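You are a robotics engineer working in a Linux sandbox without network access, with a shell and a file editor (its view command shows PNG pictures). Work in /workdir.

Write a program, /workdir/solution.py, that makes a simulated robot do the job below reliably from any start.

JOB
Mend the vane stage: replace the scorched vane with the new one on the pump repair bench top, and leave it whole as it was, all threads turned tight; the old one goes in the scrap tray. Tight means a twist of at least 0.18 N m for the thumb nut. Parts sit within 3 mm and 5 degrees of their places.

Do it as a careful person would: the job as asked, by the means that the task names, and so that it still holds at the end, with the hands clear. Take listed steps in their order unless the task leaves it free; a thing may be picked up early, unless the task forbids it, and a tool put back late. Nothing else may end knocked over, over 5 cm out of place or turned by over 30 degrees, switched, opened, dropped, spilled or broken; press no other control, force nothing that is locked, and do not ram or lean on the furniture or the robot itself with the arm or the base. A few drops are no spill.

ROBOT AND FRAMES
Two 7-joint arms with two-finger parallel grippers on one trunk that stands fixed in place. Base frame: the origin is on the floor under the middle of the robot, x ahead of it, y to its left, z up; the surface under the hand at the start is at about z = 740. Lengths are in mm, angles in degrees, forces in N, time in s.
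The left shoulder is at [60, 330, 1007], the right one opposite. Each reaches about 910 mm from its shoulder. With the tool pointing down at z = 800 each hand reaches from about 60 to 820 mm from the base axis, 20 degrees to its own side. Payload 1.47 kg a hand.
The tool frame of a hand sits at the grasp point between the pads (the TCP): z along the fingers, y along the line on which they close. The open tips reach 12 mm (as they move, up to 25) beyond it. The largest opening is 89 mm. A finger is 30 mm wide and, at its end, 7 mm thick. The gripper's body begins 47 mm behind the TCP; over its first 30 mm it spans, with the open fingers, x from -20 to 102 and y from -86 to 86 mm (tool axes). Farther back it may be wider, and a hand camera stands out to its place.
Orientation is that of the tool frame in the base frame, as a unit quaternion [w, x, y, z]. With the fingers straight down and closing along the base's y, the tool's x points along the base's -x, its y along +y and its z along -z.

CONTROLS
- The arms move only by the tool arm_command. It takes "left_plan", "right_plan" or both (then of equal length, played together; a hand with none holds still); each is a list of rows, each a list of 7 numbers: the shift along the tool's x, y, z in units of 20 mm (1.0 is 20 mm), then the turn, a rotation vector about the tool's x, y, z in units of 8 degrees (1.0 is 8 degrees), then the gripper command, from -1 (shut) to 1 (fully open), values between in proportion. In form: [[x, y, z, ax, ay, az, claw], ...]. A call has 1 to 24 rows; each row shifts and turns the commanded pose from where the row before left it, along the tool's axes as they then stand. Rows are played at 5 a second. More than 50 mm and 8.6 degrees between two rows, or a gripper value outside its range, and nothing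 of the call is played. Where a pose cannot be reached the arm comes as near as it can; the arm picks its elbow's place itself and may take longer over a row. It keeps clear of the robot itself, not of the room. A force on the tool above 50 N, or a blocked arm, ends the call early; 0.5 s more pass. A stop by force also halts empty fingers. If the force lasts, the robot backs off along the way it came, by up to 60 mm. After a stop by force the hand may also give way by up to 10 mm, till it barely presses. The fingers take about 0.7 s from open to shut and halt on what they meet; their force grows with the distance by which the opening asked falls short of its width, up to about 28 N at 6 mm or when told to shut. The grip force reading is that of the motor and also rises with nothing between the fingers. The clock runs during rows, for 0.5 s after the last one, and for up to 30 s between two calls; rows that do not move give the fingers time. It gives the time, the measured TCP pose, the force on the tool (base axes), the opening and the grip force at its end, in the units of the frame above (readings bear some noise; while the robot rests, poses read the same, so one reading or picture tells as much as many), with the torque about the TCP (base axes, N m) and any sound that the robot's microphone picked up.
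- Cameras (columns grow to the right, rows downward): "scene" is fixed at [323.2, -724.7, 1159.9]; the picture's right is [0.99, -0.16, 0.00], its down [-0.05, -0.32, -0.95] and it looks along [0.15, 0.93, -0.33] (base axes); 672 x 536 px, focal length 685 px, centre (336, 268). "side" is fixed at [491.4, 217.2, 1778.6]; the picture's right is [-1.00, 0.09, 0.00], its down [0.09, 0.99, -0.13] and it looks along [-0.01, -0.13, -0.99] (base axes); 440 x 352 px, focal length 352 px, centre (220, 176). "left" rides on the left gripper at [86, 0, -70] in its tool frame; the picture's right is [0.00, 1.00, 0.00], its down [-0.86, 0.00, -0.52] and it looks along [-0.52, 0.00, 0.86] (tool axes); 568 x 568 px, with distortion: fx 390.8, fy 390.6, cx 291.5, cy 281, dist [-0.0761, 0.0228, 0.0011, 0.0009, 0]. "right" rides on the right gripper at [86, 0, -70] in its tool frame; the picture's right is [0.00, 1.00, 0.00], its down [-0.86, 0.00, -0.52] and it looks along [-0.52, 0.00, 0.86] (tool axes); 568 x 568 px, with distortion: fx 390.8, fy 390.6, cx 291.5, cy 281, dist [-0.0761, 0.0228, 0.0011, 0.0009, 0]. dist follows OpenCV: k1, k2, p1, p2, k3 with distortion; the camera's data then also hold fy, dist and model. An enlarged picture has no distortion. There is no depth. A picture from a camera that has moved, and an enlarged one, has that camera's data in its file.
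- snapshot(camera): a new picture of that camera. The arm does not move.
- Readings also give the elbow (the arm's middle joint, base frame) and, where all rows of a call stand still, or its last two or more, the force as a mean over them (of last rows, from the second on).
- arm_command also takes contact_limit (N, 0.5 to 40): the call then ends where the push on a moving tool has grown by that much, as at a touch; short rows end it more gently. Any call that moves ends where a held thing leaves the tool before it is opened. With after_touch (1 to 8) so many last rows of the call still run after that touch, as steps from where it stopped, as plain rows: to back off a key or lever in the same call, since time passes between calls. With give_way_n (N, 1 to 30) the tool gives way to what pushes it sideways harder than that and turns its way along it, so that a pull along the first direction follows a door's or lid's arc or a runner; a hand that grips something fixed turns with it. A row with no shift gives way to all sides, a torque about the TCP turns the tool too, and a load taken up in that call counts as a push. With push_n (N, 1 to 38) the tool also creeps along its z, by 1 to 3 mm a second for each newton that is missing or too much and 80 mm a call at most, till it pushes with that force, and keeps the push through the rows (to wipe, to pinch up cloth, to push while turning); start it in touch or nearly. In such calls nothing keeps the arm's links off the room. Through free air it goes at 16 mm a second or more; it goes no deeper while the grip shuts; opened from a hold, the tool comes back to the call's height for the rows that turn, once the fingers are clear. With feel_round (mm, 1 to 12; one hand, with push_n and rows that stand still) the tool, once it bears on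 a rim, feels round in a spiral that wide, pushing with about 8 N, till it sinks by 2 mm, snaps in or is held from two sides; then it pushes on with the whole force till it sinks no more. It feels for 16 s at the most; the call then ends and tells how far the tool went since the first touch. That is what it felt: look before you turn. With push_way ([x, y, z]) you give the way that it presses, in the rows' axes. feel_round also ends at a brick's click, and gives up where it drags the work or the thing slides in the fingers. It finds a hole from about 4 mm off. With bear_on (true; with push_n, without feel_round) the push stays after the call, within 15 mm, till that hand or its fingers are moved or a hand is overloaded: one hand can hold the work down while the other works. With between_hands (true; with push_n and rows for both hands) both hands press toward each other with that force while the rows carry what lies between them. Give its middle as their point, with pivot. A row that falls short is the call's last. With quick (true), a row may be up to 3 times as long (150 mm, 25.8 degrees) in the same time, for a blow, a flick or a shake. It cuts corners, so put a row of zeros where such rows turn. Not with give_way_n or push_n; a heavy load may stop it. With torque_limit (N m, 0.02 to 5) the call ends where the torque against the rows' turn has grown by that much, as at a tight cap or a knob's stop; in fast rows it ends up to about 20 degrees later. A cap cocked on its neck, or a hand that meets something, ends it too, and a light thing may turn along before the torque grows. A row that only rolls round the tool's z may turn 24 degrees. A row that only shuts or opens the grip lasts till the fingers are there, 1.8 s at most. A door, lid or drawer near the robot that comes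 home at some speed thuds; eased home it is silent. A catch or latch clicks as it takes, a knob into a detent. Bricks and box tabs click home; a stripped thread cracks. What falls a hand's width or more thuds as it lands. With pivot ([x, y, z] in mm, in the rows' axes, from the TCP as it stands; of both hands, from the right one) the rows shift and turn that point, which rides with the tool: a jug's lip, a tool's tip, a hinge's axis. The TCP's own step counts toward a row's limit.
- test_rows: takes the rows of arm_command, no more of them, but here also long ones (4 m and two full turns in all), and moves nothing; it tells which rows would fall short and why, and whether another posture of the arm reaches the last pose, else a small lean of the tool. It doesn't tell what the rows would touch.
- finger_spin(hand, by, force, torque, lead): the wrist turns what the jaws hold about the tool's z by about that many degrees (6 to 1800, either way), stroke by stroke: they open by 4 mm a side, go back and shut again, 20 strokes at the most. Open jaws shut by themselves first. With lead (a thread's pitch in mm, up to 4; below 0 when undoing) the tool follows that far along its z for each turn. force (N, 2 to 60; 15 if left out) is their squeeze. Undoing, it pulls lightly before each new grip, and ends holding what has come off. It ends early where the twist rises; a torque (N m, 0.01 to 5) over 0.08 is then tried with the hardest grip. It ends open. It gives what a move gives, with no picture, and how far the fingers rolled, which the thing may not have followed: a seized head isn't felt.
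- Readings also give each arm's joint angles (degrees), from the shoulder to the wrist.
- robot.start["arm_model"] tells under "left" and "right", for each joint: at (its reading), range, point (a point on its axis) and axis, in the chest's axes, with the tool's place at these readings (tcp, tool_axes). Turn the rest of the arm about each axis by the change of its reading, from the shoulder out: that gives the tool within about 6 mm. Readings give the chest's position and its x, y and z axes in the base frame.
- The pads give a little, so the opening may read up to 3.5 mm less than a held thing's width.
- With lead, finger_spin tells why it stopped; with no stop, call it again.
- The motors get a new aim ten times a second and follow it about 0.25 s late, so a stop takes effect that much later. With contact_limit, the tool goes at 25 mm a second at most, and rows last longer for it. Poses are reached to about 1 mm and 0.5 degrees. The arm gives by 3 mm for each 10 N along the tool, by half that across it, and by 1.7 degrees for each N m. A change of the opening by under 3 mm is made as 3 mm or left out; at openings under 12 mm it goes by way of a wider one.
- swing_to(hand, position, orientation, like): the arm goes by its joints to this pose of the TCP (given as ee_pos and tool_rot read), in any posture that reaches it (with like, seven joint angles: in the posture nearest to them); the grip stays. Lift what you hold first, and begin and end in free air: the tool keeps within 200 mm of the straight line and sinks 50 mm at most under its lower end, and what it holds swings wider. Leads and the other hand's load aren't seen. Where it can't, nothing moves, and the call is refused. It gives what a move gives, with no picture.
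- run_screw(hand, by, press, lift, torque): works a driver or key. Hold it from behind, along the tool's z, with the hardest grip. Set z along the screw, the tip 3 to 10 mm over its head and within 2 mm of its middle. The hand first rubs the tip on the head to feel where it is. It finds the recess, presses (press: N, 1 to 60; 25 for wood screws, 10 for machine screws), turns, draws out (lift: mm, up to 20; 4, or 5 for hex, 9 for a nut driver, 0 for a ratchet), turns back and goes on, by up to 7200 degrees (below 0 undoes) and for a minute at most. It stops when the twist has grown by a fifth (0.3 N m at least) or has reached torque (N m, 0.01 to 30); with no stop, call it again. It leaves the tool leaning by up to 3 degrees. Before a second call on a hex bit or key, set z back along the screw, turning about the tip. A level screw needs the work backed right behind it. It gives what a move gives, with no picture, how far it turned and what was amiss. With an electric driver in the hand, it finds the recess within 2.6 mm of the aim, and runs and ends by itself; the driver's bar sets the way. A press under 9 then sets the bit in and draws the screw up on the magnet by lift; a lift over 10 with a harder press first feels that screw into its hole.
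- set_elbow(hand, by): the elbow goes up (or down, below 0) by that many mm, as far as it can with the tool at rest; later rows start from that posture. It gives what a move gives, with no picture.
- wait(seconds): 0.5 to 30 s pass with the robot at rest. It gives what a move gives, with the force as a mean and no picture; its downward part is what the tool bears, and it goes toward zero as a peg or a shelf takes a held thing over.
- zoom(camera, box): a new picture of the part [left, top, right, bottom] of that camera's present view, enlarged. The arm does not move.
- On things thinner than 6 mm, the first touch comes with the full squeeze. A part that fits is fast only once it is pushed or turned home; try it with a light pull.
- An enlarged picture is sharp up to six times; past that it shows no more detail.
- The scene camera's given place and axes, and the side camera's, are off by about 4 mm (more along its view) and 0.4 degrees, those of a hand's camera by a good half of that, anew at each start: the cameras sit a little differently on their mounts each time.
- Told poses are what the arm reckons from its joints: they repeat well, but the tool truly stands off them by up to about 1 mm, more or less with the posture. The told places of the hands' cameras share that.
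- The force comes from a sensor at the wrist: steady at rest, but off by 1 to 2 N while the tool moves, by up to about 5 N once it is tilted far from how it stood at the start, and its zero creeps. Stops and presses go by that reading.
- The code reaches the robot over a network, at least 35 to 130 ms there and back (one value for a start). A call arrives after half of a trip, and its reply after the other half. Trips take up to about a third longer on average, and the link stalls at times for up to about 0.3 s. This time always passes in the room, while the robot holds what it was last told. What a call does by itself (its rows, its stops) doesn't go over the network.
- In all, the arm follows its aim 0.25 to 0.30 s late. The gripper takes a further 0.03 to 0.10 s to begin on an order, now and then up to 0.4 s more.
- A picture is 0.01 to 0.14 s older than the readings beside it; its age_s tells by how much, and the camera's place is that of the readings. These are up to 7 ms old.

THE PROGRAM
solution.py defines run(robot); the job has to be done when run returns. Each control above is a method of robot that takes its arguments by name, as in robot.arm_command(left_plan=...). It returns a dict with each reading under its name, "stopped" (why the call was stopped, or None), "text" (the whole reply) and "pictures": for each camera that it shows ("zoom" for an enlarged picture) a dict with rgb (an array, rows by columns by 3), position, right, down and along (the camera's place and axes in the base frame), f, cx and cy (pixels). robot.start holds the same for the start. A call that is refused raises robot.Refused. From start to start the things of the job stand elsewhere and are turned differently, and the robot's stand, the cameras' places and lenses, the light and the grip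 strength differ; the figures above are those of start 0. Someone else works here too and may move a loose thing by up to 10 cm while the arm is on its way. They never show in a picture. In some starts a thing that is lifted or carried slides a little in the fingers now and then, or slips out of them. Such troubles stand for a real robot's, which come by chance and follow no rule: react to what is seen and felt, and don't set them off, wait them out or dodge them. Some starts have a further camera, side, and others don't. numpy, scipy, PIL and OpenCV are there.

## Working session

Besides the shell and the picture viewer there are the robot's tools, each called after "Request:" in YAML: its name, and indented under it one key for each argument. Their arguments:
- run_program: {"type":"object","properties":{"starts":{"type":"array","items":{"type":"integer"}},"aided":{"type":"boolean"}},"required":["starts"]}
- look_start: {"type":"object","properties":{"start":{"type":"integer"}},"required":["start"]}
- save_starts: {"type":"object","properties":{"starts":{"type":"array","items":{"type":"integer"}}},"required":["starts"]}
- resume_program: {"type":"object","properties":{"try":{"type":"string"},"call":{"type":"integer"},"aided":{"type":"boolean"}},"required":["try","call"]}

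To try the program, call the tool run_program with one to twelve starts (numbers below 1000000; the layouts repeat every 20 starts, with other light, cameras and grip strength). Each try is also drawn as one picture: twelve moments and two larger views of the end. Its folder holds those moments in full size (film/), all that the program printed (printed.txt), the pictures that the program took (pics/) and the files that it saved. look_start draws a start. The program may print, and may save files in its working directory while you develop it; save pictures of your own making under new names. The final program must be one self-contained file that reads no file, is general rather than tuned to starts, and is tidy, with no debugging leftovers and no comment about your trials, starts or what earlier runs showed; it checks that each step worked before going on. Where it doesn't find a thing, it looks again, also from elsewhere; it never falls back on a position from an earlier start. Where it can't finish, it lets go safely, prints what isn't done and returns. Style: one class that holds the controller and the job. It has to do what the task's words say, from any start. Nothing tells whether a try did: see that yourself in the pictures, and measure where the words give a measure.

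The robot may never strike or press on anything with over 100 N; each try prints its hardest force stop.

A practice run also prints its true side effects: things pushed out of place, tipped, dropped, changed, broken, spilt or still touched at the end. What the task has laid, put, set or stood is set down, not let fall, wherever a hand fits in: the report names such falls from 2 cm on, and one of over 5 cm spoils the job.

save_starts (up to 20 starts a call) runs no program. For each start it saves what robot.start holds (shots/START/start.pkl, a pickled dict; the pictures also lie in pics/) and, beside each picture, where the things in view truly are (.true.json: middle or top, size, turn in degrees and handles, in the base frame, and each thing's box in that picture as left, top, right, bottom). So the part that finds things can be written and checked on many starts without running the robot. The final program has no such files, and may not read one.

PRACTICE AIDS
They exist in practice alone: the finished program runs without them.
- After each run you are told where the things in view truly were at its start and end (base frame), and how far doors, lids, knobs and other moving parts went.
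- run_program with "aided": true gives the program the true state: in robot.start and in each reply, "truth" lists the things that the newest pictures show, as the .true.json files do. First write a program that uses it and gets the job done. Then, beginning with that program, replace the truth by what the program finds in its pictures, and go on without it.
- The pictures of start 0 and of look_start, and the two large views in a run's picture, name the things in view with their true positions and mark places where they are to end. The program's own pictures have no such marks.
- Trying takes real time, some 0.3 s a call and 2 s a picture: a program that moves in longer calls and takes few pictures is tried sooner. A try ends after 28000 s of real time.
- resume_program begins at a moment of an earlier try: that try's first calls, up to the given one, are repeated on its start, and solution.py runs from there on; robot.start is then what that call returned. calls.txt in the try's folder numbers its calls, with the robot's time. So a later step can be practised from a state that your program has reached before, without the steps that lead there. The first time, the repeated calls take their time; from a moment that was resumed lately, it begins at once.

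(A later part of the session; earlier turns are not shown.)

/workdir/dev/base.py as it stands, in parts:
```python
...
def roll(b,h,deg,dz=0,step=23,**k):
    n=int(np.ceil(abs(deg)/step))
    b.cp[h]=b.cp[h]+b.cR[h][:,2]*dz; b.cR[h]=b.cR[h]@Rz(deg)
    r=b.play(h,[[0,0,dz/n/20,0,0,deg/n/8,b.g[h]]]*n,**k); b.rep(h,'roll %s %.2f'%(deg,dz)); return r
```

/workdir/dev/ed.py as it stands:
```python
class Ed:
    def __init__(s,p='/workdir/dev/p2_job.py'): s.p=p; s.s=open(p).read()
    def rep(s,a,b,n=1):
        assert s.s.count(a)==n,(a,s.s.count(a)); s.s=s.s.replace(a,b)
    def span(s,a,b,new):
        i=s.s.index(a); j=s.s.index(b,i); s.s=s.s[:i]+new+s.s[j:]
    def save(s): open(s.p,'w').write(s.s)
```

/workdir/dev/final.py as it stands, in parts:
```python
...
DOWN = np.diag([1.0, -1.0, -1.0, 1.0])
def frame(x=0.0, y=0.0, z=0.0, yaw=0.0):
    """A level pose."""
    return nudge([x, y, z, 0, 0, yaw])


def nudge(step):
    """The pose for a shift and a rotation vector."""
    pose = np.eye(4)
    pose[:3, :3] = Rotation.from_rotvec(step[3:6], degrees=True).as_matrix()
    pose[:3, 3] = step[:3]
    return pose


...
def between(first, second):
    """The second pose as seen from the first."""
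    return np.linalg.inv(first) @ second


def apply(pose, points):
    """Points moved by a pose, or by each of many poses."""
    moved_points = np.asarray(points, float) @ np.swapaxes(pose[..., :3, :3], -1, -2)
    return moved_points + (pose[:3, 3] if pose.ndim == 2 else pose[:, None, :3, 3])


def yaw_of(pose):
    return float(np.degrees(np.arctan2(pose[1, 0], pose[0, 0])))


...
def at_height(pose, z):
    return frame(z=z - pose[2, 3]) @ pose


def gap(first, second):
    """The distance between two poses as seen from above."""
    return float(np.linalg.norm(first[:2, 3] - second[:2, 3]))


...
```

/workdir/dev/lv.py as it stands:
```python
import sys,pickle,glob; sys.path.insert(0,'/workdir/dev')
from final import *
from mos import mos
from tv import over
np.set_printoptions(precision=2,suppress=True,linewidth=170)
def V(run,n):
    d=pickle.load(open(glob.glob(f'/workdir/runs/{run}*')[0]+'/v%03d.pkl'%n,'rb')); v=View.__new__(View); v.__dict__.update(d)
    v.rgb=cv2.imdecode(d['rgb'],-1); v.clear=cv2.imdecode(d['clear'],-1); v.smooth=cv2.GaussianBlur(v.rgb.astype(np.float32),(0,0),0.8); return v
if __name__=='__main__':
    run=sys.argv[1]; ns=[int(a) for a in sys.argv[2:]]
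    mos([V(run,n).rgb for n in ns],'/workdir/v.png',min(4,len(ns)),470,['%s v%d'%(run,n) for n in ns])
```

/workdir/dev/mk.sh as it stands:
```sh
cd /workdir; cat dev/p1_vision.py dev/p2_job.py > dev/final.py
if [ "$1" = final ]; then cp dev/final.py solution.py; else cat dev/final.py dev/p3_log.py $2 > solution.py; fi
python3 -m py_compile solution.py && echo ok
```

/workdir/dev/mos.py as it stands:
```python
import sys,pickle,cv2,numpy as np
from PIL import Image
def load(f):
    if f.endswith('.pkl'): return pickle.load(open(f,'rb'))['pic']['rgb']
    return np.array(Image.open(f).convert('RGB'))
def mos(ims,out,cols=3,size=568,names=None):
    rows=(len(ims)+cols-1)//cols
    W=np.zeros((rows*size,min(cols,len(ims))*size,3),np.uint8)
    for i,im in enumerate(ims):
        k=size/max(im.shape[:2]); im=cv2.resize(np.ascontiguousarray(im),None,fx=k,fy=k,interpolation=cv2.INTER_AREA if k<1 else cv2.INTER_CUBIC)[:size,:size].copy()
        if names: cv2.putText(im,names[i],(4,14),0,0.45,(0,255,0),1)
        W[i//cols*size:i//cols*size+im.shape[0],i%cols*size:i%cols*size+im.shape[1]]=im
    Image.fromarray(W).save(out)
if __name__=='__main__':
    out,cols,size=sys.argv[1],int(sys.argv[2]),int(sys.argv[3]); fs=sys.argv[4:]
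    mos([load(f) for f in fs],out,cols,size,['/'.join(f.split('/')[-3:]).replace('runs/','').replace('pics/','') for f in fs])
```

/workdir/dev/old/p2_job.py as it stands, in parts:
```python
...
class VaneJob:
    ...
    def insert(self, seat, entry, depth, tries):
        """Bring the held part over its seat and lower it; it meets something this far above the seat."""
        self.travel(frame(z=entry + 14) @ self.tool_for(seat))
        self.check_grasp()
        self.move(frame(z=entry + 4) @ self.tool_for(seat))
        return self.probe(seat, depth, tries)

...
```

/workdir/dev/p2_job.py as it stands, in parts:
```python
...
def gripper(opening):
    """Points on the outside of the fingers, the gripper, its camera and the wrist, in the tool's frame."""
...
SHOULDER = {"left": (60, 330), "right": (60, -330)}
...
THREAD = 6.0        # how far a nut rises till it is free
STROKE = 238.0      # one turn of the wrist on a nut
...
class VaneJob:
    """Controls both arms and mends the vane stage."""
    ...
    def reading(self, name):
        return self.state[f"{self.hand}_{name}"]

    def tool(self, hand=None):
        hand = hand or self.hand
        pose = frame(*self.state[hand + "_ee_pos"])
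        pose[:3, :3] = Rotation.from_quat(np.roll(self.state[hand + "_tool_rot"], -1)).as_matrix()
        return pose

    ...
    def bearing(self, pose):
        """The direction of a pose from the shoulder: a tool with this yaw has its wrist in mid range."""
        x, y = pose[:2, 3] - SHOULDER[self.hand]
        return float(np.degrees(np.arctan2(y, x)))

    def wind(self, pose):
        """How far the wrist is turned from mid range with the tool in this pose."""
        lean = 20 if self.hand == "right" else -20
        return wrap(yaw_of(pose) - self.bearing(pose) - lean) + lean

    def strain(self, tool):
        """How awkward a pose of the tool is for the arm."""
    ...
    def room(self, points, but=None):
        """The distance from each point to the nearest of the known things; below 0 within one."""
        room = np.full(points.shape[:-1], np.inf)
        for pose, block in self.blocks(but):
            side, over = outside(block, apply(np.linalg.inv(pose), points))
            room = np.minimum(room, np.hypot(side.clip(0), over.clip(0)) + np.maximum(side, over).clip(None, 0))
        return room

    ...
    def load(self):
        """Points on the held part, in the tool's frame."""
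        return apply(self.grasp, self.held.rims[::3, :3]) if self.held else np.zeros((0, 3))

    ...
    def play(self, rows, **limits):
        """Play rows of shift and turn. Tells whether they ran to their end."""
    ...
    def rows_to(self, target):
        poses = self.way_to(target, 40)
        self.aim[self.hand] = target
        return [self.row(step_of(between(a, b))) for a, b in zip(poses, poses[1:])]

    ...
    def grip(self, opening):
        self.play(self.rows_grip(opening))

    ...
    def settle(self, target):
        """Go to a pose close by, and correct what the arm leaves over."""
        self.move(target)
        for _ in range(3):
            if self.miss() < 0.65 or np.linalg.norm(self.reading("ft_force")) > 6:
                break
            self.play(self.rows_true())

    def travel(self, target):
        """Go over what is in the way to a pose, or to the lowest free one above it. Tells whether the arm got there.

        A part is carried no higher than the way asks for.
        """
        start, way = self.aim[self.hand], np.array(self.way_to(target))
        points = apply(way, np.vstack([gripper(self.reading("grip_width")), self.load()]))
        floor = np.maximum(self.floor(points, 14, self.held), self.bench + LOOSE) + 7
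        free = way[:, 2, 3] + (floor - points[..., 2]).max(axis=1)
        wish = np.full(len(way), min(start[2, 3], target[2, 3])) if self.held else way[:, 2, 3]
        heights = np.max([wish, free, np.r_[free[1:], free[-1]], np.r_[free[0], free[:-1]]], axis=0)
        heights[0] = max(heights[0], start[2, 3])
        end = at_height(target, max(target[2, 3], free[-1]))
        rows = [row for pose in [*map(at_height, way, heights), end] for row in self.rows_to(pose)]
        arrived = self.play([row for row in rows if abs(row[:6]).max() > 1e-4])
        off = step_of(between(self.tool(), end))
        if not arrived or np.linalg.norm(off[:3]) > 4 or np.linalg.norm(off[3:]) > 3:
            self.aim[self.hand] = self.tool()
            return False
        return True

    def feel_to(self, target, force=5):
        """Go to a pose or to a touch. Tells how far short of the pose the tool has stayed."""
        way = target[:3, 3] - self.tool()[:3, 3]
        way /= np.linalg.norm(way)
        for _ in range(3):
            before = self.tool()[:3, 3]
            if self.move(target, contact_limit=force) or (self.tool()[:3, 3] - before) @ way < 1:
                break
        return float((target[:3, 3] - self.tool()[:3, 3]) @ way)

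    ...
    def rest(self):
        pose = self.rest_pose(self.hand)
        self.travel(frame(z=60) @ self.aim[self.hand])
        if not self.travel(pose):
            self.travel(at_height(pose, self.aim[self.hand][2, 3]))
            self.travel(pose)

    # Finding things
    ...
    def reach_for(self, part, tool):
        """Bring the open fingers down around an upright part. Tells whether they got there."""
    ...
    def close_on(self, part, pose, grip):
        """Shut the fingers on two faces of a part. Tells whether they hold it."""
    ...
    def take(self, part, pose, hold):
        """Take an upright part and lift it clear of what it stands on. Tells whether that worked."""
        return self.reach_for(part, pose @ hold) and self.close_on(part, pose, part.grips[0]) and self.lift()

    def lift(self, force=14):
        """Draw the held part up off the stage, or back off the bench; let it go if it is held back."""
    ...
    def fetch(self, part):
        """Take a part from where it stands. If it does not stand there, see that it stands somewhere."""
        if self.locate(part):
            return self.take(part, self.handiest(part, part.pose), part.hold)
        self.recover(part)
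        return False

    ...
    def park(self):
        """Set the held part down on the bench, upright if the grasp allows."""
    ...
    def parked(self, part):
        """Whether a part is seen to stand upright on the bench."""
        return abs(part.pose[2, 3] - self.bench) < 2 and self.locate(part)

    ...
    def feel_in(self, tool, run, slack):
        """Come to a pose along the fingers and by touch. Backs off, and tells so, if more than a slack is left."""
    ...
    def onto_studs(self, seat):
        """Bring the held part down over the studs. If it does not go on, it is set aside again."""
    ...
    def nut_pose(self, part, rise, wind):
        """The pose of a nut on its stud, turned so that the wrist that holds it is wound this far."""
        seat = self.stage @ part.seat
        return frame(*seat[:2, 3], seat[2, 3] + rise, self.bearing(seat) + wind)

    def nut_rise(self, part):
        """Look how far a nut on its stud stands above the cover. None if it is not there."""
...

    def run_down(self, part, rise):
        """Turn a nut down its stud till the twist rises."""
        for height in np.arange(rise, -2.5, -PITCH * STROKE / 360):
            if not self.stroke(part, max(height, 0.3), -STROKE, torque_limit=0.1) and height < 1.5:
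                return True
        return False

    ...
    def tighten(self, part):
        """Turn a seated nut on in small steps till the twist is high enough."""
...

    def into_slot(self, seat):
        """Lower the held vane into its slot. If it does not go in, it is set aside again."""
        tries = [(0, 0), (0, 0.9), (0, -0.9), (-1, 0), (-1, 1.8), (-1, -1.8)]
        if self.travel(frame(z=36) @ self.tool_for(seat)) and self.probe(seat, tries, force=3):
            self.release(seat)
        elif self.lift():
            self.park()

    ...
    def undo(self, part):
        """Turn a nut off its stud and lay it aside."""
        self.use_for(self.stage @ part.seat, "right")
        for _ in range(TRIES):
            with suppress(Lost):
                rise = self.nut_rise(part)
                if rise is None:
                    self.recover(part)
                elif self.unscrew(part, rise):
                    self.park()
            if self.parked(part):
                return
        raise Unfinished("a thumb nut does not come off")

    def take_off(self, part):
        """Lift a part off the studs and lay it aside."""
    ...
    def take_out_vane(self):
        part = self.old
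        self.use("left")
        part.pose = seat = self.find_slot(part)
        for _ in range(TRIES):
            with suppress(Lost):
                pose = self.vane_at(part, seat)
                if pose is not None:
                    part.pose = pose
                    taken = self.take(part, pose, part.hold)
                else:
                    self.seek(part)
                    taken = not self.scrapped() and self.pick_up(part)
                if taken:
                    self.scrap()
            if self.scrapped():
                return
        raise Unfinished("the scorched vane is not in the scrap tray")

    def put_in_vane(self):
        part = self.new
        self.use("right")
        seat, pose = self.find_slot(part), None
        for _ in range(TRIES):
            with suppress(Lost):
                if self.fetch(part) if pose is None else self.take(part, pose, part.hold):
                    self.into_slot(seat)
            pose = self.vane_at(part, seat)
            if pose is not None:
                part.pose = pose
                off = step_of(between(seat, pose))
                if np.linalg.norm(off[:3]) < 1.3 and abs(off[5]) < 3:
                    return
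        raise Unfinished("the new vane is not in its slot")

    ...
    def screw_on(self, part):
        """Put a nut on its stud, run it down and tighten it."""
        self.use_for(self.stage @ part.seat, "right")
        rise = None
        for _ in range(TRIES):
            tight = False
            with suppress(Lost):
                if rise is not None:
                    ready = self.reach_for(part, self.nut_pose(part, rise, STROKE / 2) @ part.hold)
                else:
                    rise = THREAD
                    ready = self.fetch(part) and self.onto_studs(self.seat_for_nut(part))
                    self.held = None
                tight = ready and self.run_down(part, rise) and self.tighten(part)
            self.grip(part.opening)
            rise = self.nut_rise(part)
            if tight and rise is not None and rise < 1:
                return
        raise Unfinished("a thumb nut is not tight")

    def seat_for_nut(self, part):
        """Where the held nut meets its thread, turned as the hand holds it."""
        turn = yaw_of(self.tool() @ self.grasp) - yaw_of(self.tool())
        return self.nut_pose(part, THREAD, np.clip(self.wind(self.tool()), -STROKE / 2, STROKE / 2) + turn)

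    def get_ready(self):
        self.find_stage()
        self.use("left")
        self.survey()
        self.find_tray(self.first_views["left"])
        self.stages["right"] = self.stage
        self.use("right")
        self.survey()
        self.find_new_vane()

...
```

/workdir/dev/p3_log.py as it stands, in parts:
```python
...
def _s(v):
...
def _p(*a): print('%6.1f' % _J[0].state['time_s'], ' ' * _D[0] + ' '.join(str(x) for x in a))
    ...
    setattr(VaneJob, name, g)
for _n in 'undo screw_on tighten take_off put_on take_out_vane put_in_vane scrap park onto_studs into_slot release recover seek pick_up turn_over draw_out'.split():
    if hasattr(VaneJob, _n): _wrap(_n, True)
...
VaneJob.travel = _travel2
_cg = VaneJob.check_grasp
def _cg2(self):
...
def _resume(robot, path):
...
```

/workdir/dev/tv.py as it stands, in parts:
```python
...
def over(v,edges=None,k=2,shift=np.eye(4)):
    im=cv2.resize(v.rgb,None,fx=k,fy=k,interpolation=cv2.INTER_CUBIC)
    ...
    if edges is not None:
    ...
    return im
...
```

```bash
cd /workdir; sed -n '/> put_in_vane/,$p' runs/032_start4/log.txt | cut -c1-190 | head -50
```

```text
 339.1 > put_in_vane left
 352.1  find_slot new vane = <547.5 -121.2 786.0 y90.1>
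 355.7  part_in v32 new vane <606.7 -349.8 744.0 y92.2> 15 = <607.8 -350.2 744.0 y90.3>
 363.2  feel_to <607.8 -358.6 795.3 y90.3 t-0.1,31.2> = -0.09 at <608.2 -357.9 795.2 y90.5 t0.2,31.1> F [0.8, 0.2, 0.0] w 20.0
 367.6  close_on new vane <607.8 -350.2 744.0 y90.3> grip6 = True at <607.5 -359.0 795.4 y90.5 t0.2,31.1> F [0.7, 0.2, -0.1] w 6.4
 369.8   feel_to <607.9 -381.0 829.9 y90.3 t-0.1,31.2> 14 = 0.05 at <607.9 -381.4 829.6 y90.5 t0.2,31.1> F [0.4, 0.8, -0.5] w 5.9
 369.8  lift = True
 369.8  > into_slot right <547.5 -121.2 786.0 y90.1>
 369.8   # stopped in row 12 (right hand): the held thing lef  F [0.3, 0.6, 0.0] w 0.0 [546.5, -130.4, 872.7] J [53.0, 20.0, -44.9, 118.5, 58.8, 57.2, -117.7]
 373.0  ! into_slot Lost 
 376.2  vane_at new vane <547.5 -121.2 786.0 y90.1> = <547.8 -130.0 786.0 y90.3>
 381.0  feel_to <547.9 -138.4 837.4 y90.3 t-0.2,31.2> = -0.96 at <547.8 -138.3 836.4 y90.3 t-0.3,31.0> F [0.6, 0.5, -0.3] w 19.6
 383.0  close_on new vane <547.8 -130.0 786.0 y90.3> grip6 = True at <546.1 -138.1 836.7 y90.1 t-0.5,31.0> F [-3.9, -0.4, 1.0] w 5.3
 384.2   feel_to <547.9 -138.4 869.5 y90.3 t-0.2,31.2> 14 = 32.84 at <546.1 -138.1 836.7 y90.2 t-0.3,31.1> F [-3.4, 0.4, -0.3] w 5.3
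 385.2   feel_to <547.9 -138.4 837.4 y90.3 t-0.2,31.2> = 1.93 at <546.1 -138.1 836.7 y90.2 t-0.3,31.1> F [-1.2, 0.0, -0.3] w 5.3
 385.2   > release right <549.3 -130.1 786.7 y90.3>
 387.3  lift = False
 390.3  vane_at new vane <547.5 -121.2 786.0 y90.1> = <547.8 -130.2 786.0 y90.3>
 394.9  feel_to <547.9 -138.6 837.4 y90.3 t-0.1,31.2> = -0.85 at <548.0 -139.0 836.5 y90.3 t0.0,31.4> F [0.5, 0.4, 0.0] w 19.6
 396.9  close_on new vane <547.8 -130.2 786.0 y90.3> grip6 = True at <546.4 -138.7 836.7 y90.3 t-0.1,31.4> F [-3.7, -0.4, 1.2] w 5.3
 398.2   feel_to <547.9 -138.6 869.6 y90.3 t-0.1,31.2> 14 = 32.92 at <546.4 -138.7 836.7 y90.3 t-0.1,31.6> F [-5.2, -1.2, -0.2] w 5.3
 398.2    #   F [-9.2, -1.8, -0.1] w 5.3 [546.4, -138.6, 836.6] J [48.0, 24.0, -40.5, 118.7, 62.6, 56.5, -122.7]
 398.9   feel_to <547.9 -138.6 837.4 y90.3 t-0.1,31.2> = 1.66 at <546.4 -138.6 836.6 y90.2 t-0.1,31.3> F [-9.2, -1.8, -0.1] w 5.3
 398.9   > release right <549.3 -130.4 786.6 y90.3 t-0.0,0.3>
 401.8  lift = False
 404.9  vane_at new vane <547.5 -121.2 786.0 y90.1> = <548.0 -129.7 786.0 y90.1>
 411.1  feel_to <548.0 -138.1 837.4 y90.1 t-0.0,31.2> = -0.15 at <547.9 -138.5 837.2 y90.3 t-0.1,30.9> F [0.3, 0.6, 0.1] w 19.6
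 413.1  close_on new vane <548.0 -129.7 786.0 y90.1> grip6 = True at <546.3 -138.1 837.3 y90.2 t-0.2,30.9> F [-3.7, -0.4, 1.7] w 5.3
 414.2   feel_to <548.0 -138.1 870.1 y90.1 t-0.0,31.2> 14 = 32.84 at <546.3 -138.1 837.3 y90.3 t-0.1,31.0> F [-5.0, -1.4, 0.2] w 5.3
 415.4   feel_to <548.0 -138.1 837.4 y90.1 t-0.0,31.2> = 1.71 at <546.3 -138.1 837.3 y90.2 t0.0,31.0> F [-0.8, -0.4, 0.2] w 5.3
 415.4   > release right <549.4 -129.4 786.1 y90.1 t0.0,-0.3>
 417.4  lift = False
 420.4  vane_at new vane <547.5 -121.2 786.0 y90.1> = <548.1 -130.0 786.0 y90.2>
 425.0  feel_to <548.1 -138.4 837.4 y90.2 t-0.1,31.2> = 0.05 at <548.1 -139.1 837.4 y90.2 t-0.1,31.0> F [0.7, 0.5, -0.1] w 19.6
 429.2  close_on new vane <548.1 -130.0 786.0 y90.2> grip6 = True at <546.2 -139.0 837.3 y90.2 t-0.2,31.1> F [-3.7, -0.4, 1.7] w 5.3
 430.5   feel_to <548.1 -138.4 870.1 y90.2 t-0.1,31.2> 14 = 32.86 at <546.2 -139.0 837.3 y90.2 t-0.2,31.1> F [-4.8, -1.4, 0.1] w 5.3
 431.6   feel_to <548.1 -138.4 837.4 y90.2 t-0.1,31.2> = 2.03 at <546.2 -139.0 837.3 y90.1 t-0.2,31.1> F [-0.5, -0.2, 0.1] w 5.3
 431.6   > release right <549.5 -129.3 786.1 y90.2>
 433.5  lift = False
 436.6  vane_at new vane <547.5 -121.2 786.0 y90.1> = <548.1 -119.5 786.0 y88.1>
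 441.3  feel_to <547.8 -128.0 837.4 y88.1 t1.0,31.2> = -0.03 at <548.5 -129.0 837.3 y88.1 t0.9,31.0> F [0.3, 0.6, 0.0] w 19.6
 447.1   feel_to <547.1 -149.7 870.9 y88.1 t1.0,31.2> = 0.15 at <546.8 -149.6 870.8 y88.2 t1.2,31.3> F [0.3, 0.5, -0.3] w 20.0
 447.1  close_on new vane <548.1 -119.5 786.0 y88.1> grip6 = False at <546.8 -149.6 870.8 y88.2 t1.2,31.3> F [0.3, 0.5, -0.3] w 20.0
 450.4  vane_at new vane <547.5 -121.2 786.0 y90.1> = <548.0 -129.8 786.0 y90.3>
 455.0  feel_to <548.1 -138.2 837.4 y90.3 t-0.2,31.2> = 0.54 at <548.1 -138.0 837.9 y90.2 t0.0,31.3> F [0.2, 0.5, -0.1] w 20.0
 456.8  close_on new vane <548.0 -129.8 786.0 y90.3> grip6 = True at <546.2 -137.7 837.2 y90.2 t-0.0,31.2> F [-4.6, -0.6, 2.0] w 5.3
 458.0   feel_to <548.1 -138.2 870.0 y90.3 t-0.2,31.2> 14 = 32.87 at <546.2 -137.7 837.2 y90.1 t-0.1,31.3> F [-5.7, -1.0, -0.2] w 5.3
 459.1   feel_to <548.1 -138.2 837.4 y90.3 t-0.2,31.2> = 1.97 at <546.2 -137.7 837.2 y90.1 t-0.1,31.3> F [-1.9, -0.3, -0.1] w 5.3
 459.1   > release right <549.5 -130.3 786.2 y90.3>
 461.1  lift = False
```

```bash
cd /workdir; sed -n '/> screw_on/,$p' runs/032_start0/log.txt | cut -c1-190 | head -50
```

```text
 603.9 > screw_on right thumb nut
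 607.5  part_in v61 thumb nut <420.6 -143.3 740.0 y0.0> 15 = <420.2 -143.1 740.2 y0.0>
 613.9  feel_to <420.2 -143.1 767.7 y90.0> = -0.56 at <420.1 -143.1 767.1 y90.2 t-0.1,0.4> F [0.5, -0.3, 0.3] w 36.0
 615.8  close_on thumb nut <420.2 -143.1 740.2 y90.0> grip25 = True at <420.1 -143.3 767.4 y90.2 t-0.0,0.3> F [0.5, -0.1, 0.3] w 26.0
 617.0   feel_to <420.2 -143.1 781.7 y90.0> 14 = 0.27 at <419.5 -142.5 781.4 y90.2> F [0.4, -0.2, -0.5] w 26.0
 617.0  lift = True
 617.0  > onto_studs right <447.1 0.5 829.0 y102.9>
 620.5   TRUE thumb nut [  0.6  -0.6 -20.7] 16.0 180 [849.0, 863.0]
 620.5   fit (v62) <446.9 -0.1 849.6 y102.8 t-0.2,-0.4> d [-0.22 -0.21 -0.22 -0.08 -0.18 -0.  ] q0.98
 626.0   feel_to <445.8 0.4 853.2 y102.9> 6 = -0.32 at <445.3 0.2 852.8 y102.8 t0.1,0.5> F [0.3, 0.2, -0.4] w 26.0
 626.0  onto_studs = True
 710.1  run_down thumb nut 6.00 = False
 714.5  nut_rise thumb nut = -0.12
 725.5  feel_to <447.1 0.5 850.4 y159.5> = -0.77 at <446.6 0.8 849.6 y159.3> F [0.2, -0.1, 0.1] w 36.0
 752.0  run_down thumb nut -0.12 = False
 756.8  nut_rise thumb nut = -0.26
 768.6  feel_to <447.1 0.5 850.2 y159.5> = -0.23 at <447.3 0.9 850.0 y159.2 t0.2,0.3> F [-0.2, 0.2, 0.4] w 36.0
 793.0  run_down thumb nut -0.26 = False
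 797.4  nut_rise thumb nut = -0.00
 808.4  feel_to <447.1 0.5 850.5 y159.5> = -0.19 at <447.4 0.6 850.3 y159.0 t0.1,0.3> F [0.2, 0.8, 0.4] w 36.0
 832.8  run_down thumb nut -0.00 = False
 837.4  nut_rise thumb nut = 0.57
 849.2  feel_to <447.1 0.5 851.1 y159.5> = -1.27 at <447.4 0.3 849.8 y159.1> F [-0.3, 0.2, 0.4] w 36.0
 880.9  run_down thumb nut 0.57 = False
 885.7  nut_rise thumb nut = 0.18
 896.7  feel_to <447.1 0.5 850.7 y159.5> = -0.99 at <447.6 0.2 849.7 y159.0 t0.1,0.5> F [0.1, 0.3, 0.2] w 36.0
 930.9  run_down thumb nut 0.18 = False
 935.2  nut_rise thumb nut = 0.12
 947.3  feel_to <447.1 0.5 850.6 y159.5> = -0.19 at <447.3 -0.5 850.4 y159.0 t-0.0,0.5> F [-0.3, 0.6, 0.5] w 36.0
 975.4  run_down thumb nut 0.12 = False
 980.2  nut_rise thumb nut = 0.11
 992.1  feel_to <447.1 0.5 850.6 y159.5> = -0.61 at <446.9 0.8 850.0 y158.7 t-0.2,0.3> F [-0.2, 0.0, 0.0] w 36.0
1017.2  run_down thumb nut 0.11 = False
1022.1  nut_rise thumb nut = 0.37
1033.1  feel_to <447.1 0.5 850.9 y159.5> = -0.77 at <447.1 0.2 850.1 y158.6 t-0.0,0.4> F [-0.3, 0.0, 0.3] w 36.0
1065.3  run_down thumb nut 0.37 = False
1070.1  nut_rise thumb nut = 0.48
1081.3  feel_to <447.1 0.5 851.0 y159.5> = -1.98 at <447.1 0.0 849.0 y158.6> F [0.1, 0.4, 0.1] w 35.6
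1114.5  run_down thumb nut 0.48 = False
1119.3  nut_rise thumb nut = 0.21
1131.2  feel_to <447.1 0.5 850.7 y159.5> = -0.60 at <446.8 0.4 850.1 y158.4> F [0.2, 0.1, 0.5] w 36.0
1163.2  run_down thumb nut 0.21 = False
1168.0  nut_rise thumb nut = 0.30
1179.8  feel_to <447.1 0.5 850.8 y159.5> = -0.09 at <447.5 0.8 850.7 y158.4> F [-0.2, 0.2, 0.2] w 36.0
1211.3  run_down thumb nut 0.30 = False
1216.1  nut_rise thumb nut = 0.33
1216.1 ! screw_on Unfinished a thumb nut is not tight
1223.2 TRAVEL SHORT <350.0 -409.5 1070.0 y90.0> at <341.8 -408.9 1066.2 y88.9 t0.3,0.5> J [133.6, 40.2, -159.1, 132.5, 13.9, 85.8, -120.1]
Stopped: a thumb nut is not tight. Not done: tighten the first thumb nut, tighten the second thumb nut.
```

```bash
cd /workdir; python3 - <<'E'
import sys; sys.path.insert(0,'dev')
from lv import *
mos([V('032_start0',61).rgb,V('032_start0',62).rgb,V('032_start16',40).rgb,V('032_start16',41).rgb],'v.png',4,420,['0 v61 upside','0 v62 upside','16 v40','16 v41'])
E
grep -h "TRUE thumb\|feel_to.* 6 = " runs/032_start*/log.txt | cut -c1-110 | tail -44; python3 -c "
import pickle; s=pickle.load(open('/workdir/shots/0/start.pkl','rb')); m=s['arm_model']
for h in m:
    print(h, [ (j['range']) for j in m[h]['joints']] if isinstance(m[h],dict) and 'joints' in m[h] else m[h])"
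```

```text
 462.4   TRUE thumb nut [  0.9   0.7 -21.6] 135.0 0 [848.0, 862.0]
 469.0   feel_to <545.3 -0.8 853.9 y52.4> 6 = 3.23 at <545.5 -0.4 857.1 y52.3> F [1.4, 0.6, 3.9] w 25.7
 562.3   TRUE thumb nut [  1.4   1.1 -20.6] 121.0 0 [849.0, 863.0]
 566.1   feel_to <544.4 98.9 853.6 y51.0> 6 = 3.18 at <544.8 99.1 856.8 y51.8> F [-0.9, -0.7, 3.1] w 25.2
 142.8   feel_to <446.0 -0.6 865.4 y159.5> 6 = -0.45 at <446.3 -0.7 865.9 y159.3> F [-0.2, 0.2, -0.3] w 25.3
 236.2   feel_to <445.7 99.4 865.3 y167.1> 6 = -0.67 at <445.8 99.8 866.0 y166.9> F [-0.2, 0.2, -0.8] w 25.3
 427.6   feel_to <446.7 49.3 810.0 y90.1 t-0.2,-0.3> 6 = 2.73 at <446.6 49.9 812.7 y90.3> F [-0.5, -1.6, 3.3] 
 455.2   feel_to <446.6 49.1 848.0 y90.0 t0.1,0.3> 6 = 2.67 at <446.9 49.1 850.7 y90.0 t0.2,0.6> F [-1.9, -1.9
 475.7   TRUE thumb nut [ -0.6   0.8 -20.5] 135.0 0 [849.0, 863.0]
 480.8   feel_to <446.4 -0.5 853.4 y96.7> 6 = 3.08 at <446.3 -0.3 856.5 y96.8> F [-0.2, -0.8, -0.4] w 24.8
 570.6   TRUE thumb nut [  0.2   0.4 -21.2] 120.0 0 [849.0, 863.0]
 575.2   feel_to <445.5 99.5 854.0 y52.6 t-0.1,-0.3> 6 = 3.15 at <445.9 99.8 857.1 y53.0 t-0.2,-0.4> F [-0.6, 
 140.0   feel_to <596.1 -48.5 865.1 y146.7> 6 = -0.13 at <595.8 -48.1 865.1 y146.6> F [0.1, -0.4, -0.7] w 25.6
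 228.6   feel_to <595.9 51.5 865.3 y154.4> 6 = -0.97 at <595.9 52.2 866.2 y154.3> F [0.1, -0.4, -0.5] w 25.6
 395.6   feel_to <596.2 1.3 808.9 y90.0> 6 = 3.02 at <596.3 1.9 811.9 y89.9 t-0.3,0.3> F [-0.3, -0.5, -1.7] w 
 419.8   feel_to <596.0 1.4 847.8 y90.4 t0.2,0.4> 6 = 2.55 at <596.0 1.5 850.4 y90.3 t0.2,0.5> F [-0.6, -0.2, 
 439.3   TRUE thumb nut [ -0.4  -0.3 -20.5] 97.0 0 [849.0, 863.0]
 445.1   feel_to <596.8 -49.1 853.5 y52.9> 6 = 3.17 at <596.6 -49.4 856.7 y52.8 t-0.3,0.0> F [-0.5, -0.1, 0.4]
 142.9   feel_to <446.1 0.4 865.6 y159.6> 6 = -0.14 at <445.9 0.9 865.7 y160.0 t-0.2,-0.3> F [0.0, -0.1, -0.5]
 235.3   feel_to <446.2 100.4 865.6 y167.1> 6 = 0.18 at <445.8 99.6 865.5 y167.1> F [-0.2, -0.4, -0.8] w 25.1
 407.1   feel_to <447.0 50.9 809.3 y89.9> 6 = 3.04 at <447.4 51.3 812.3 y89.8 t0.1,-0.6> F [-0.5, -1.1, 3.0] w
 434.2   feel_to <446.7 50.1 847.6 y89.9> 6 = 2.74 at <446.3 50.2 850.3 y89.8> F [-1.0, -0.3, 3.8] w 25.9
 456.2   TRUE thumb nut [ -0.8  -0.4 -21.3] 136.0 0 [848.0, 862.0]
 460.5   feel_to <446.8 -0.3 853.6 y96.3> 6 = 3.42 at <446.6 0.1 857.0 y96.5> F [-0.3, 0.3, -0.2] w 24.8
 557.8   TRUE thumb nut [ -1.2   0.2 -21.9] 121.0 0 [849.0, 863.0]
 561.9   feel_to <446.8 99.5 854.2 y52.0 t-0.2,-0.4> 6 = 3.48 at <446.7 99.9 857.7 y52.2> F [-1.5, -0.2, 4.9] 
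 152.3   feel_to <495.6 -48.0 865.9 y151.9> 6 = 0.02 at <495.5 -47.8 865.8 y152.3> F [-0.7, -0.1, -0.3] w 25.7
 244.1   feel_to <495.3 52.0 865.9 y160.3> 6 = -0.62 at <494.8 52.5 866.3 y160.4 t-0.5,0.1> F [-0.6, 0.0, 0.1]
 420.1   feel_to <496.2 1.5 810.5 y90.1> 6 = 2.93 at <496.7 2.1 813.4 y90.2> F [-2.1, -1.6, 3.0] w 78.1
 446.6   feel_to <496.0 1.8 848.9 y90.2 t0.4,0.3> 6 = 2.51 at <496.2 2.2 851.4 y90.3 t0.6,0.0> F [-1.8, -1.1, 
 468.9   TRUE thumb nut [ -0.6  -2.5 -21. ] 117.0 1 [848.0, 863.0]
 476.8   feel_to <496.5 -48.1 854.0 y80.8> 6 = 3.23 at <496.4 -48.2 857.2 y80.8 t-0.3,-0.2> F [-0.7, 0.4, 0.6]
 569.6   TRUE thumb nut [ -0.3  -0.5 -21.9] 117.0 0 [849.0, 863.0]
 574.4   feel_to <496.5 50.8 855.1 y36.7> 6 = 2.93 at <496.7 51.0 858.0 y36.7> F [-1.2, 0.3, 0.5] w 25.7
 142.8   feel_to <547.7 -149.2 865.5 y139.3> 6 = -1.82 at <547.5 -149.2 867.3 y139.4> F [0.6, 0.3, -0.5] w 25.
 233.3   feel_to <547.5 -49.2 865.3 y148.9> 6 = -1.46 at <546.9 -50.0 866.9 y149.0> F [0.1, 0.4, -0.7] w 24.9
 144.9   feel_to <496.2 -98.5 864.5 y147.0> 6 = -0.04 at <496.8 -99.1 864.6 y146.8> F [-0.2, 0.3, -0.5] w 25.1
 238.1   feel_to <496.0 1.5 864.5 y156.2> 6 = -0.54 at <496.5 2.2 865.0 y156.1 t0.2,-0.4> F [0.3, -0.2, -0.5] 
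 419.9   feel_to <495.5 -49.1 808.7 y90.1> 6 = 3.65 at <495.3 -49.1 812.4 y90.0 t0.0,-0.3> F [-0.1, 0.1, -1.6]
 446.1   feel_to <496.0 -48.9 847.1 y90.2 t0.1,0.3> 6 = 3.46 at <496.0 -49.0 850.6 y90.0 t0.1,0.9> F [0.1, -0.
 466.9   TRUE thumb nut [ -0.9  -0.8 -20.9] 89.0 0 [848.0, 862.0]
 473.7   feel_to <496.1 -99.0 852.5 y55.1 t-0.3,-0.5> 6 = 4.17 at <496.5 -98.7 856.7 y55.0 t-0.3,-0.7> F [0.3,
 566.5   TRUE thumb nut [ -0.8  -0.5 -20.7] 100.0 0 [848.0, 862.0]
 572.5   feel_to <496.3 1.1 853.2 y36.2> 6 = 3.62 at <496.8 1.2 856.8 y36.4> F [0.9, -0.9, 0.8] w 25.5
left {'at': [62.69, -35.62, -24.53, 121.95, -14.04, 91.15, -138.02], 'range': [[-175.0, 175.0], [-116.0, 118.0], [-175.0, 175.0], [-3.0, 181.0], [-175.0, 175.0], [-95.0, 178.0], [-175.0, 175.0]], 'point': [[60.0, 330.0, 0.0], [60.0, 330.0, 0.0], [-18.3, 481.6, 238.2], [18.9, 457.1, 266.0], [284.6, 242.6, 347.8], [284.6, 242.6, 347.8], [341.0, 191.8, 250.8]], 'axis': [[0.0, 0.0, -1.0], [0.8886, 0.4587, 0.0], [0.2672, -0.5175, -0.8129], [0.6536, 0.7172, -0.2418], [-0.7423, 0.6698, -0.0194], [0.6699, 0.7424, 0.0008], [-0.0001, -0.001, 1.0]], 'slides': [False, False, False, False, False, False, False], 'tcp': [341.0, 191.9, 101.0], 'tool_axes': [[-1.0, 0.0014, -0.0001], [0.0014, 1.0, 0.001], [0.0001, 0.001, -1.0]]}
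right {'at': [40.85, -12.53, -2.21, 110.98, -0.48, 81.56, -141.26], 'range': [[-175.0, 175.0], [-116.0, 118.0], [-175.0, 175.0], [-3.0, 181.0], [-175.0, 175.0], [-95.0, 178.0], [-175.0, 175.0]], 'point': [[60.0, -330.0, 0.0], [60.0, -330.0, 0.0], [11.9, -371.6, 286.0], [52.0, -339.6, 297.4], [325.4, -120.9, 323.7], [325.4, -120.9, 323.7], [384.7, -73.3, 226.7]], 'axis': [[0.0, 0.0, 1.0], [-0.6541, 0.7564, 0.0], [-0.1641, -0.1419, 0.9762], [-0.6251, 0.7805, 0.0084], [0.7713, 0.6193, -0.1471], [-0.6261, 0.7797, 0.0], [-0.0003, -0.0002, -1.0]], 'slides': [False, False, False, False, False, False, False], 'tcp': [384.6, -73.3, 76.9], 'tool_axes': [[-1.0, -0.0004, 0.0003], [-0.0004, 1.0, -0.0002], [-0.0003, -0.0002, -1.0]]}
```

View /workdir/v.png

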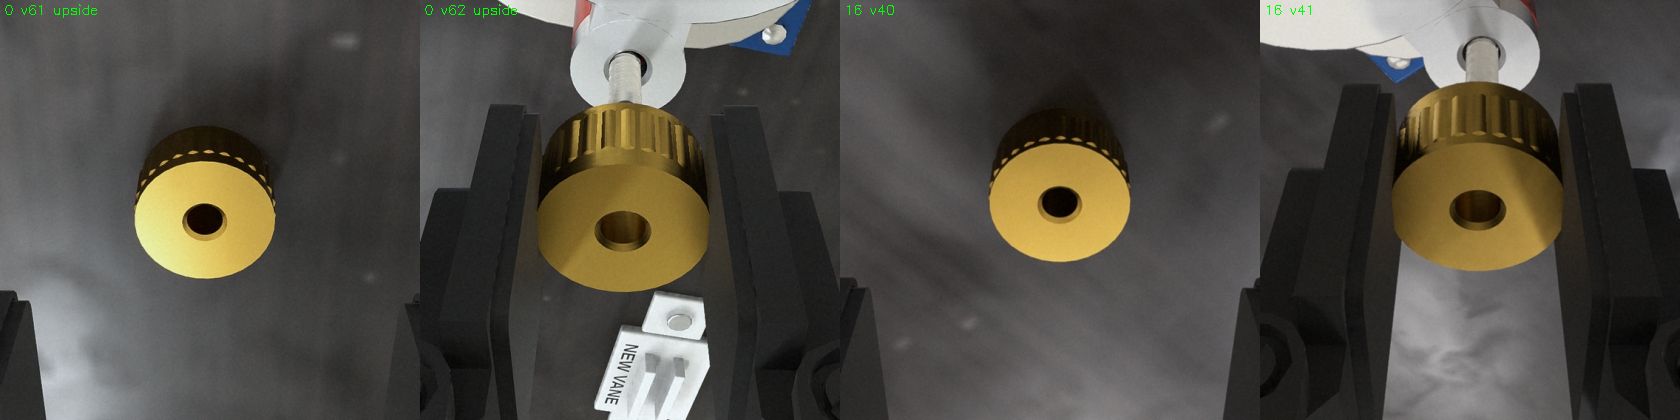

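```bash
cd /workdir; for s in 0 1 2 3 4 6 14 16; do echo "== $s"; grep -h " J \[" runs/032_start$s/log.txt | sed -E 's/^ *([0-9.]+).*(\[[^]]*\]|<[^>]*>) J (\[.*\])/\1 \2 \3/' | awk 'NR<=2 || NR%8==0' | head -5; done; head -5 runs/032_start16/calls.txt | cut -c1-200
```

```text
== 0
144.9 [416.0, -66.9, 837.5] [27.7, 6.3, 8.8, 132.8, -1.7, 41.0, -121.7]
441.7 [453.7, -12.2, 892.5] [0.4, 5.4, 31.4, 131.1, 46.5, 35.4, -95.3]
== 1
533.4 [546.0, -0.7, 850.8] [25.8, 29.5, 9.9, 97.0, -6.0, 53.8, -75.2]
629.3 [545.8, 100.3, 849.7] [30.7, 42.8, 15.7, 76.3, -12.1, 62.4, -83.8]
== 2
525.2 [446.0, 0.7, 850.7] [37.7, 15.7, 3.0, 117.4, -1.2, 47.0, -77.8]
626.0 [446.8, 100.1, 850.0] [35.5, 28.3, 14.6, 99.6, -8.4, 53.0, -84.5]
== 3
34.9 <348.0 460.8 1066.1 y-90.1 t0.4,-0.7> [123.5, 35.4, -157.2, 129.4, 13.8, 84.1, -129.1]
540.3 [495.0, -47.7, 850.9] [8.4, 19.1, 26.2, 115.0, -11.2, 48.1, -78.1]
== 4
369.8 [546.5, -130.4, 872.7] [53.0, 20.0, -44.9, 118.5, 58.8, 57.2, -117.7]
398.2 [546.4, -138.6, 836.6] [48.0, 24.0, -40.5, 118.7, 62.6, 56.5, -122.7]
== 6
538.3 [495.9, -98.5, 849.8] [138.1, -70.8, -87.3, 114.8, -71.3, 84.6, -30.1]
638.3 [495.6, 1.3, 849.3] [156.6, -75.6, -87.8, 101.9, -75.2, 89.3, -46.5]
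== 14
541.5 [446.7, -0.3, 849.8] [53.4, 16.0, -13.7, 117.7, 5.4, 46.7, -84.4]
637.5 [445.9, 100.8, 850.5] [47.4, 27.5, 1.0, 99.8, -0.8, 52.5, -90.2]
== 16
507.6 [595.8, -48.8, 849.5] [158.5, -66.6, -100.5, 86.7, -65.8, 82.0, -51.9]
525.2 <561.8 64.9 868.3 y29.3> [175.4, -76.2, -90.3, 74.1, -76.6, 93.5, 40.5]
538.8 <568.6 62.2 873.7 y28.0 t0.3,0.4> [175.3, -75.7, -90.4, 73.3, -76.3, 93.2, 41.0]
556.1 <575.1 59.4 878.9 y26.9 t0.5,0.8> [175.2, -76.3, -89.1, 72.2, -77.3, 94.1, 41.2]
574.3 <574.3 62.1 878.3 y26.9 t0.5,0.8> [175.6, -75.2, -90.7, 72.0, -75.8, 93.0, 41.1]
1 1.8 s arm_command
2 4.5 s arm_command
3 7.9 s arm_command
4 8.9 s wait
5 8.9 s zoom
```

```bash
cd /workdir; ls runs/032_start16/s0* runs/032_start6/s0* runs/032_start0/s0*screw* runs/032_start4/s0*put_in* | tr '\n' ' '; cat > dev/e6.py <<'E'

def _run(robot):
    job = _resume(robot, _PATH)
    def J(t): print(t, job.state['time_s'], job.reading('joint angles'), job.reading('elbow'), _s(job.tool()))
    J('start')
    job.travel(at_height(job.aim[job.hand], job.bench + 280)); J('up')
    pose = job.aim[job.hand]; s = 1 if job.hand == 'right' else -1
    like = [s * job.bearing(pose), 20, 0, 110, 0, 50, -s * job.wind(pose)]
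    try:
        job.state = robot.swing_to(hand=job.hand, position=[float(v) for v in pose[:3, 3]], orientation=[float(v) for v in np.roll(Rotation.from_matrix(pose[:3, :3]).as_quat(), 1)], like=like); J('swung'); print(job.state['text'][:300])
    except robot.Refused as e:
        print('refused', e)
        job.state = robot.set_elbow(hand=job.hand, by=300); J('elbow')
        job.travel(frame(*(np.array(SHOULDER[job.hand]) + 440 * np.array([np.cos(.6), s * np.sin(.6)])), job.bench + 280, yaw_of(pose)) @ DOWN); J('in')
        job.state = robot.set_elbow(hand=job.hand, by=300); J('elbow')
        pose = job.aim[job.hand]; like = [s * job.bearing(pose), 20, 0, 110, 0, 50, -s * job.wind(pose)]
        job.state = robot.swing_to(hand=job.hand, position=[float(v) for v in pose[:3, 3]], orientation=[float(v) for v in np.roll(Rotation.from_matrix(pose[:3, :3]).as_quat(), 1)], like=like); J('swung'); print(job.state['text'][:300])
E
```

```text
runs/032_start0/s0406_screw_on.pkl runs/032_start16/s0051_undo.pkl runs/032_start16/s0091_undo.pkl runs/032_start16/s0130_take_off.pkl runs/032_start16/s0152_take_off.pkl runs/032_start16/s0172_take_out_vane.pkl runs/032_start16/s0208_put_in_vane.pkl runs/032_start16/s0239_put_on.pkl runs/032_start16/s0264_put_on.pkl runs/032_start16/s0290_screw_on.pkl runs/032_start16/s0347_screw_on.pkl runs/032_start4/s0213_put_in_vane.pkl runs/032_start6/s0054_undo.pkl runs/032_start6/s0095_undo.pkl runs/032_start6/s0136_take_off.pkl runs/032_start6/s0158_take_off.pkl runs/032_start6/s0179_take_out_vane.pkl runs/032_start6/s0213_put_in_vane.pkl runs/032_start6/s0244_put_on.pkl runs/032_start6/s0267_put_on.pkl runs/032_start6/s0292_screw_on.pkl runs/032_start6/s0344_screw_on.pkl 
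```

```bash
cd /workdir; (cat dev/e6.py; echo "_PATH='032_start16/s0347'") > /tmp/x.py; sh dev/mk.sh dev /tmp/x.py; sed -n '345,348p' runs/032_start16/calls.txt
```

```text
ok
345 522.3 s arm_command
346 523.4 s wait
347 523.4 s zoom
348 525.2 s arm_command
```

Request:
resume_program:
  try: "032_start16"
  call: 347
  aided: true

```text
start 16: the program ran to its end; ended at 528 s after 2 calls; force stops 0; side effects: none; picture: runs/033_start16/film.png
truly, at the start (base frame, mm): vane middle [656.0, -250.0, 758.0], turned -90.0 degrees; stator ring middle [596.0, 0.0, 801.0], turned -90.0 degrees; end cover middle [596.0, 0.0, 828.0], turned -90.0 degrees; thumb nut middle [596.0, 50.0, 830.0], turned -90.0 degrees; thumb nut middle [596.0, -50.0, 830.0], turned -90.0 degrees; scrap top [628.0, 274.0, 744.0], turned -103.0 degrees; scrap tray middle [628.0, 274.0, 752.0], turned -103.0 degrees
truly, at the end (base frame, mm): vane middle [596.0, -21.0, 800.0], turned -90.0 degrees; stator ring middle [596.0, 1.0, 801.0], turned -90.0 degrees; end cover middle [596.0, 0.0, 828.0], turned -90.0 degrees; thumb nut middle [537.0, 151.0, 747.0], turned 129.0 degrees; thumb nut middle [596.0, -50.0, 830.0], turned 66.0 degrees; scorched vane middle [622.0, 267.0, 758.0], turned -90.0 degrees; scrap top [628.0, 274.0, 744.0], turned -103.0 degrees; vane stage leaflet middle [881.0, 15.0, 873.0], turned -97.0 degrees; scrap tray middle [628.0, 274.0, 752.0], turned -103.0 degrees

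end t 528.4 real 2
```

```bash
cd /workdir; cat $(ls -d runs/* | tail -1)/log.txt | cut -c1-250
```

```text
start 523.4 [160.3, -55.9, -105.5, 84.5, -54.2, 80.4, 28.9] [313.1, -366.9, 1160.2] <596.1 -48.5 901.0 y28.0>
up 524.9 [165.2, -49.6, -101.9, 69.6, -48.5, 94.4, 24.0] [295.9, -338.9, 1189.0] <595.9 -48.6 1020.5 y28.1>
swung 528.4 [27.5, 27.0, 0.4, 72.3, -0.3, 80.8, 0.0] [218.9, -247.1, 1244.2] <596.6 -48.1 1019.3 y28.0>
time_s: 528.4
left_ee_pos: [350.6, 460.3, 1070.7]
left_tool_rot: [-0.002, -0.706, 0.708, 0.001]
left_ft_force: [0.1, 0.1, 0.7]
left_wrist_torque: [-0.02, 0.01, 0.01]
left_grip_width: 89.0
left_gripper_force: 0.1
left_joint angles: [58.8, -62.3, -45.6, 124.4, -40.6, 104.5, -68.8]
left_elbow: [-33.0, 
```

```bash
cd /workdir; cat > /tmp/e.py <<'E'
import sys; sys.path.insert(0,'/workdir/dev')
from ed import Ed
e=Ed()
e.rep('''    def travel(self, target):
        """Go over what is in the way''','''    def go_over(self, target):
        """Go over what is in the way''')
e.rep('''    def feel_to(self, target, force=5):''','''    def unwind(self):
        """If the upper arm has gone round the shoulder, rise and swing it back. Tells whether it had."""
        side = -np.sign(SHOULDER[self.hand][1])
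        if abs(self.reading("joint angles")[0] - side * self.bearing(self.tool())) < 80:
            return False
        self.go_over(at_height(self.aim[self.hand], self.bench + 280))
        tool = self.tool()
        if tool[2, 3] > self.bench + 200:
            turn = np.roll(Rotation.from_matrix(tool[:3, :3]).as_quat(), 1)
            like = np.array([side * self.bearing(tool), 20, 0, 110, 0, 50, -side * self.wind(tool)])
            with suppress(self.robot.Refused):
                self.state = self.robot.swing_to(hand=self.hand, position=tool[:3, 3].tolist(),
                                                 orientation=turn.tolist(), like=like.tolist())
            self.aim[self.hand] = self.tool()
        return True

    def travel(self, target):
        """Go over what is in the way to a pose, and see that the arm has a good posture there."""
        arrived = self.go_over(target)
        if not (arrived and self.held) and self.unwind():
            arrived = self.go_over(target)
        return arrived

    def feel_to(self, target, force=5):''')
e.rep('''        self.travel(frame(z=60) @ self.aim[self.hand])
        if not self.travel(pose):
            self.travel(at_height(pose, self.aim[self.hand][2, 3]))
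            self.travel(pose)
''','''        self.go_over(frame(z=60) @ self.aim[self.hand])
        if not self.go_over(pose) and gap(self.tool(), pose) > 30:
            self.travel(at_height(pose, self.aim[self.hand][2, 3]))
            self.go_over(pose)
''')
# vanes
e.rep('''    def into_slot(self, seat):''','''    def out_of_slot(self, part, pose, seat):
        """Take a vane that stands in or before its slot, where the fingers pass between the rotor and the stud."""
        return self.take(part, pose, frame(between(pose, seat)[0, 3]) @ part.hold)

    def into_slot(self, seat):''')
e.rep("taken = self.take(part, pose, part.hold)","taken = self.out_of_slot(part, pose, seat)")
e.rep('''                if self.fetch(part) if pose is None else self.take(part, pose, part.hold):
                    self.into_slot(seat)
''','''                if pose is None and self.fetch(part):
                    self.into_slot(seat)
                elif pose is not None and self.out_of_slot(part, pose, seat):
                    self.park()
''')
# nuts
e.rep('''    def run_down(self, part, rise):''','''    def flip(self, part):
        """Turn a nut on the bench over: tip it on to its rim, take it anew, and tip it on."""
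        def tool(pitch, height, yaw):
            middle = frame(*part.pose[:2, 3], self.bench + height, yaw)
            return middle @ DOWN @ nudge([0, 0, 0, 0, pitch, 0]) @ frame(10, 0, -22)

        def merit(yaw):
            return sum(min(self.room(apply(pose, gripper(part.opening)), part).min(), 20) - self.strain(pose)
                       for pose in (tool(60, 7, yaw), tool(-22, 13, yaw)))

        def tip(first, last, height):
            self.play([row for pitch in np.linspace(first, last, 12) for row in self.rows_to(tool(pitch, height, way))])

        way = max(range(0, 360, 15), key=merit)
        self.grip(part.opening)
        if not self.feel_in(tool(60, 7, way), 30, 2):
            return
        self.grip(0)
        tip(60, -22, 20)
        self.feel_to(tool(-22, 10, way), force=3)
        self.grip(32)
        tip(-22, 60, 14.5)
        self.settle(tool(60, 13, way))
        self.grip(0)
        tip(60, -15, 20)
        self.feel_to(tool(-15, 5, way), force=3)
        self.grip(part.opening)
        self.rise(50)

    def take_back(self, part):
        """Lift a held nut that finds no thread off its stud: it is upside down, and is turned over."""
        if self.lift(force=6):
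            self.park()
            if self.parked(part):
                self.flip(part)

    def onto_thread(self, part):
        """Lower the held nut on to its stud. Tells whether it has come to rest on the thread."""
        turn = yaw_of(self.tool() @ self.grasp) - yaw_of(self.tool())
        start = self.nut_pose(part, THREAD, np.clip(self.wind(self.tool()), -STROKE / 2, STROKE / 2) + turn)
        if not self.onto_studs(start):
            return False
        if between(start, self.tool() @ self.grasp)[2, 3] < -1.8:
            self.take_back(part)
            return False
        part.pose, self.held = start, None
        return True

    def run_down(self, part, rise):''')
e.span('''                if rise is not None:
                    ready = self.reach_for''','''            self.grip(part.opening)
            rise = self.nut_rise(part)''','''                if rise is None:
                    ready, rise = self.fetch(part) and self.onto_thread(part), THREAD
                else:
                    ready = self.reach_for(part, self.nut_pose(part, rise, STROKE / 2) @ part.hold)
                if ready and self.run_down(part, rise):
                    tight = self.tighten(part)
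                elif ready and self.close_on(part, self.nut_pose(part, 0, -STROKE / 2), part.grips[0]):
                    self.take_back(part)
''')
e.span('    def seat_for_nut(self, part):','    def get_ready(self):','')
e.save()
e=Ed('/workdir/dev/p3_log.py')
e.rep("turn_over draw_out'","turn_over draw_out flip take_back'")
e.rep("_cg = VaneJob.check_grasp","""_uw = VaneJob.unwind
def _uw2(self):
    j = self.reading('joint angles'); r = _uw(self)
    if r: _p('UNWIND', j, '->', self.reading('joint angles'), _s(self.tool()))
    return r
VaneJob.unwind = _uw2
_cg = VaneJob.check_grasp""")
e.save()
E
python3 /tmp/e.py; cat > dev/e7.py <<'E'

def _run(robot):
    t = robot.start['time_s']
    if abs(t - 603.9) < 1:
        job = _resume(robot, '032_start0/s0406'); job.screw_on(job.nuts[0])
    elif abs(t - 523.4) < 1:
        job = _resume(robot, '032_start16/s0347'); job.screw_on(job.nuts[1])
    else:
        job = _resume(robot, '032_start4/s0213'); job.put_in_vane()
E
sh dev/mk.sh dev dev/e7.py
```

```text
ok
```

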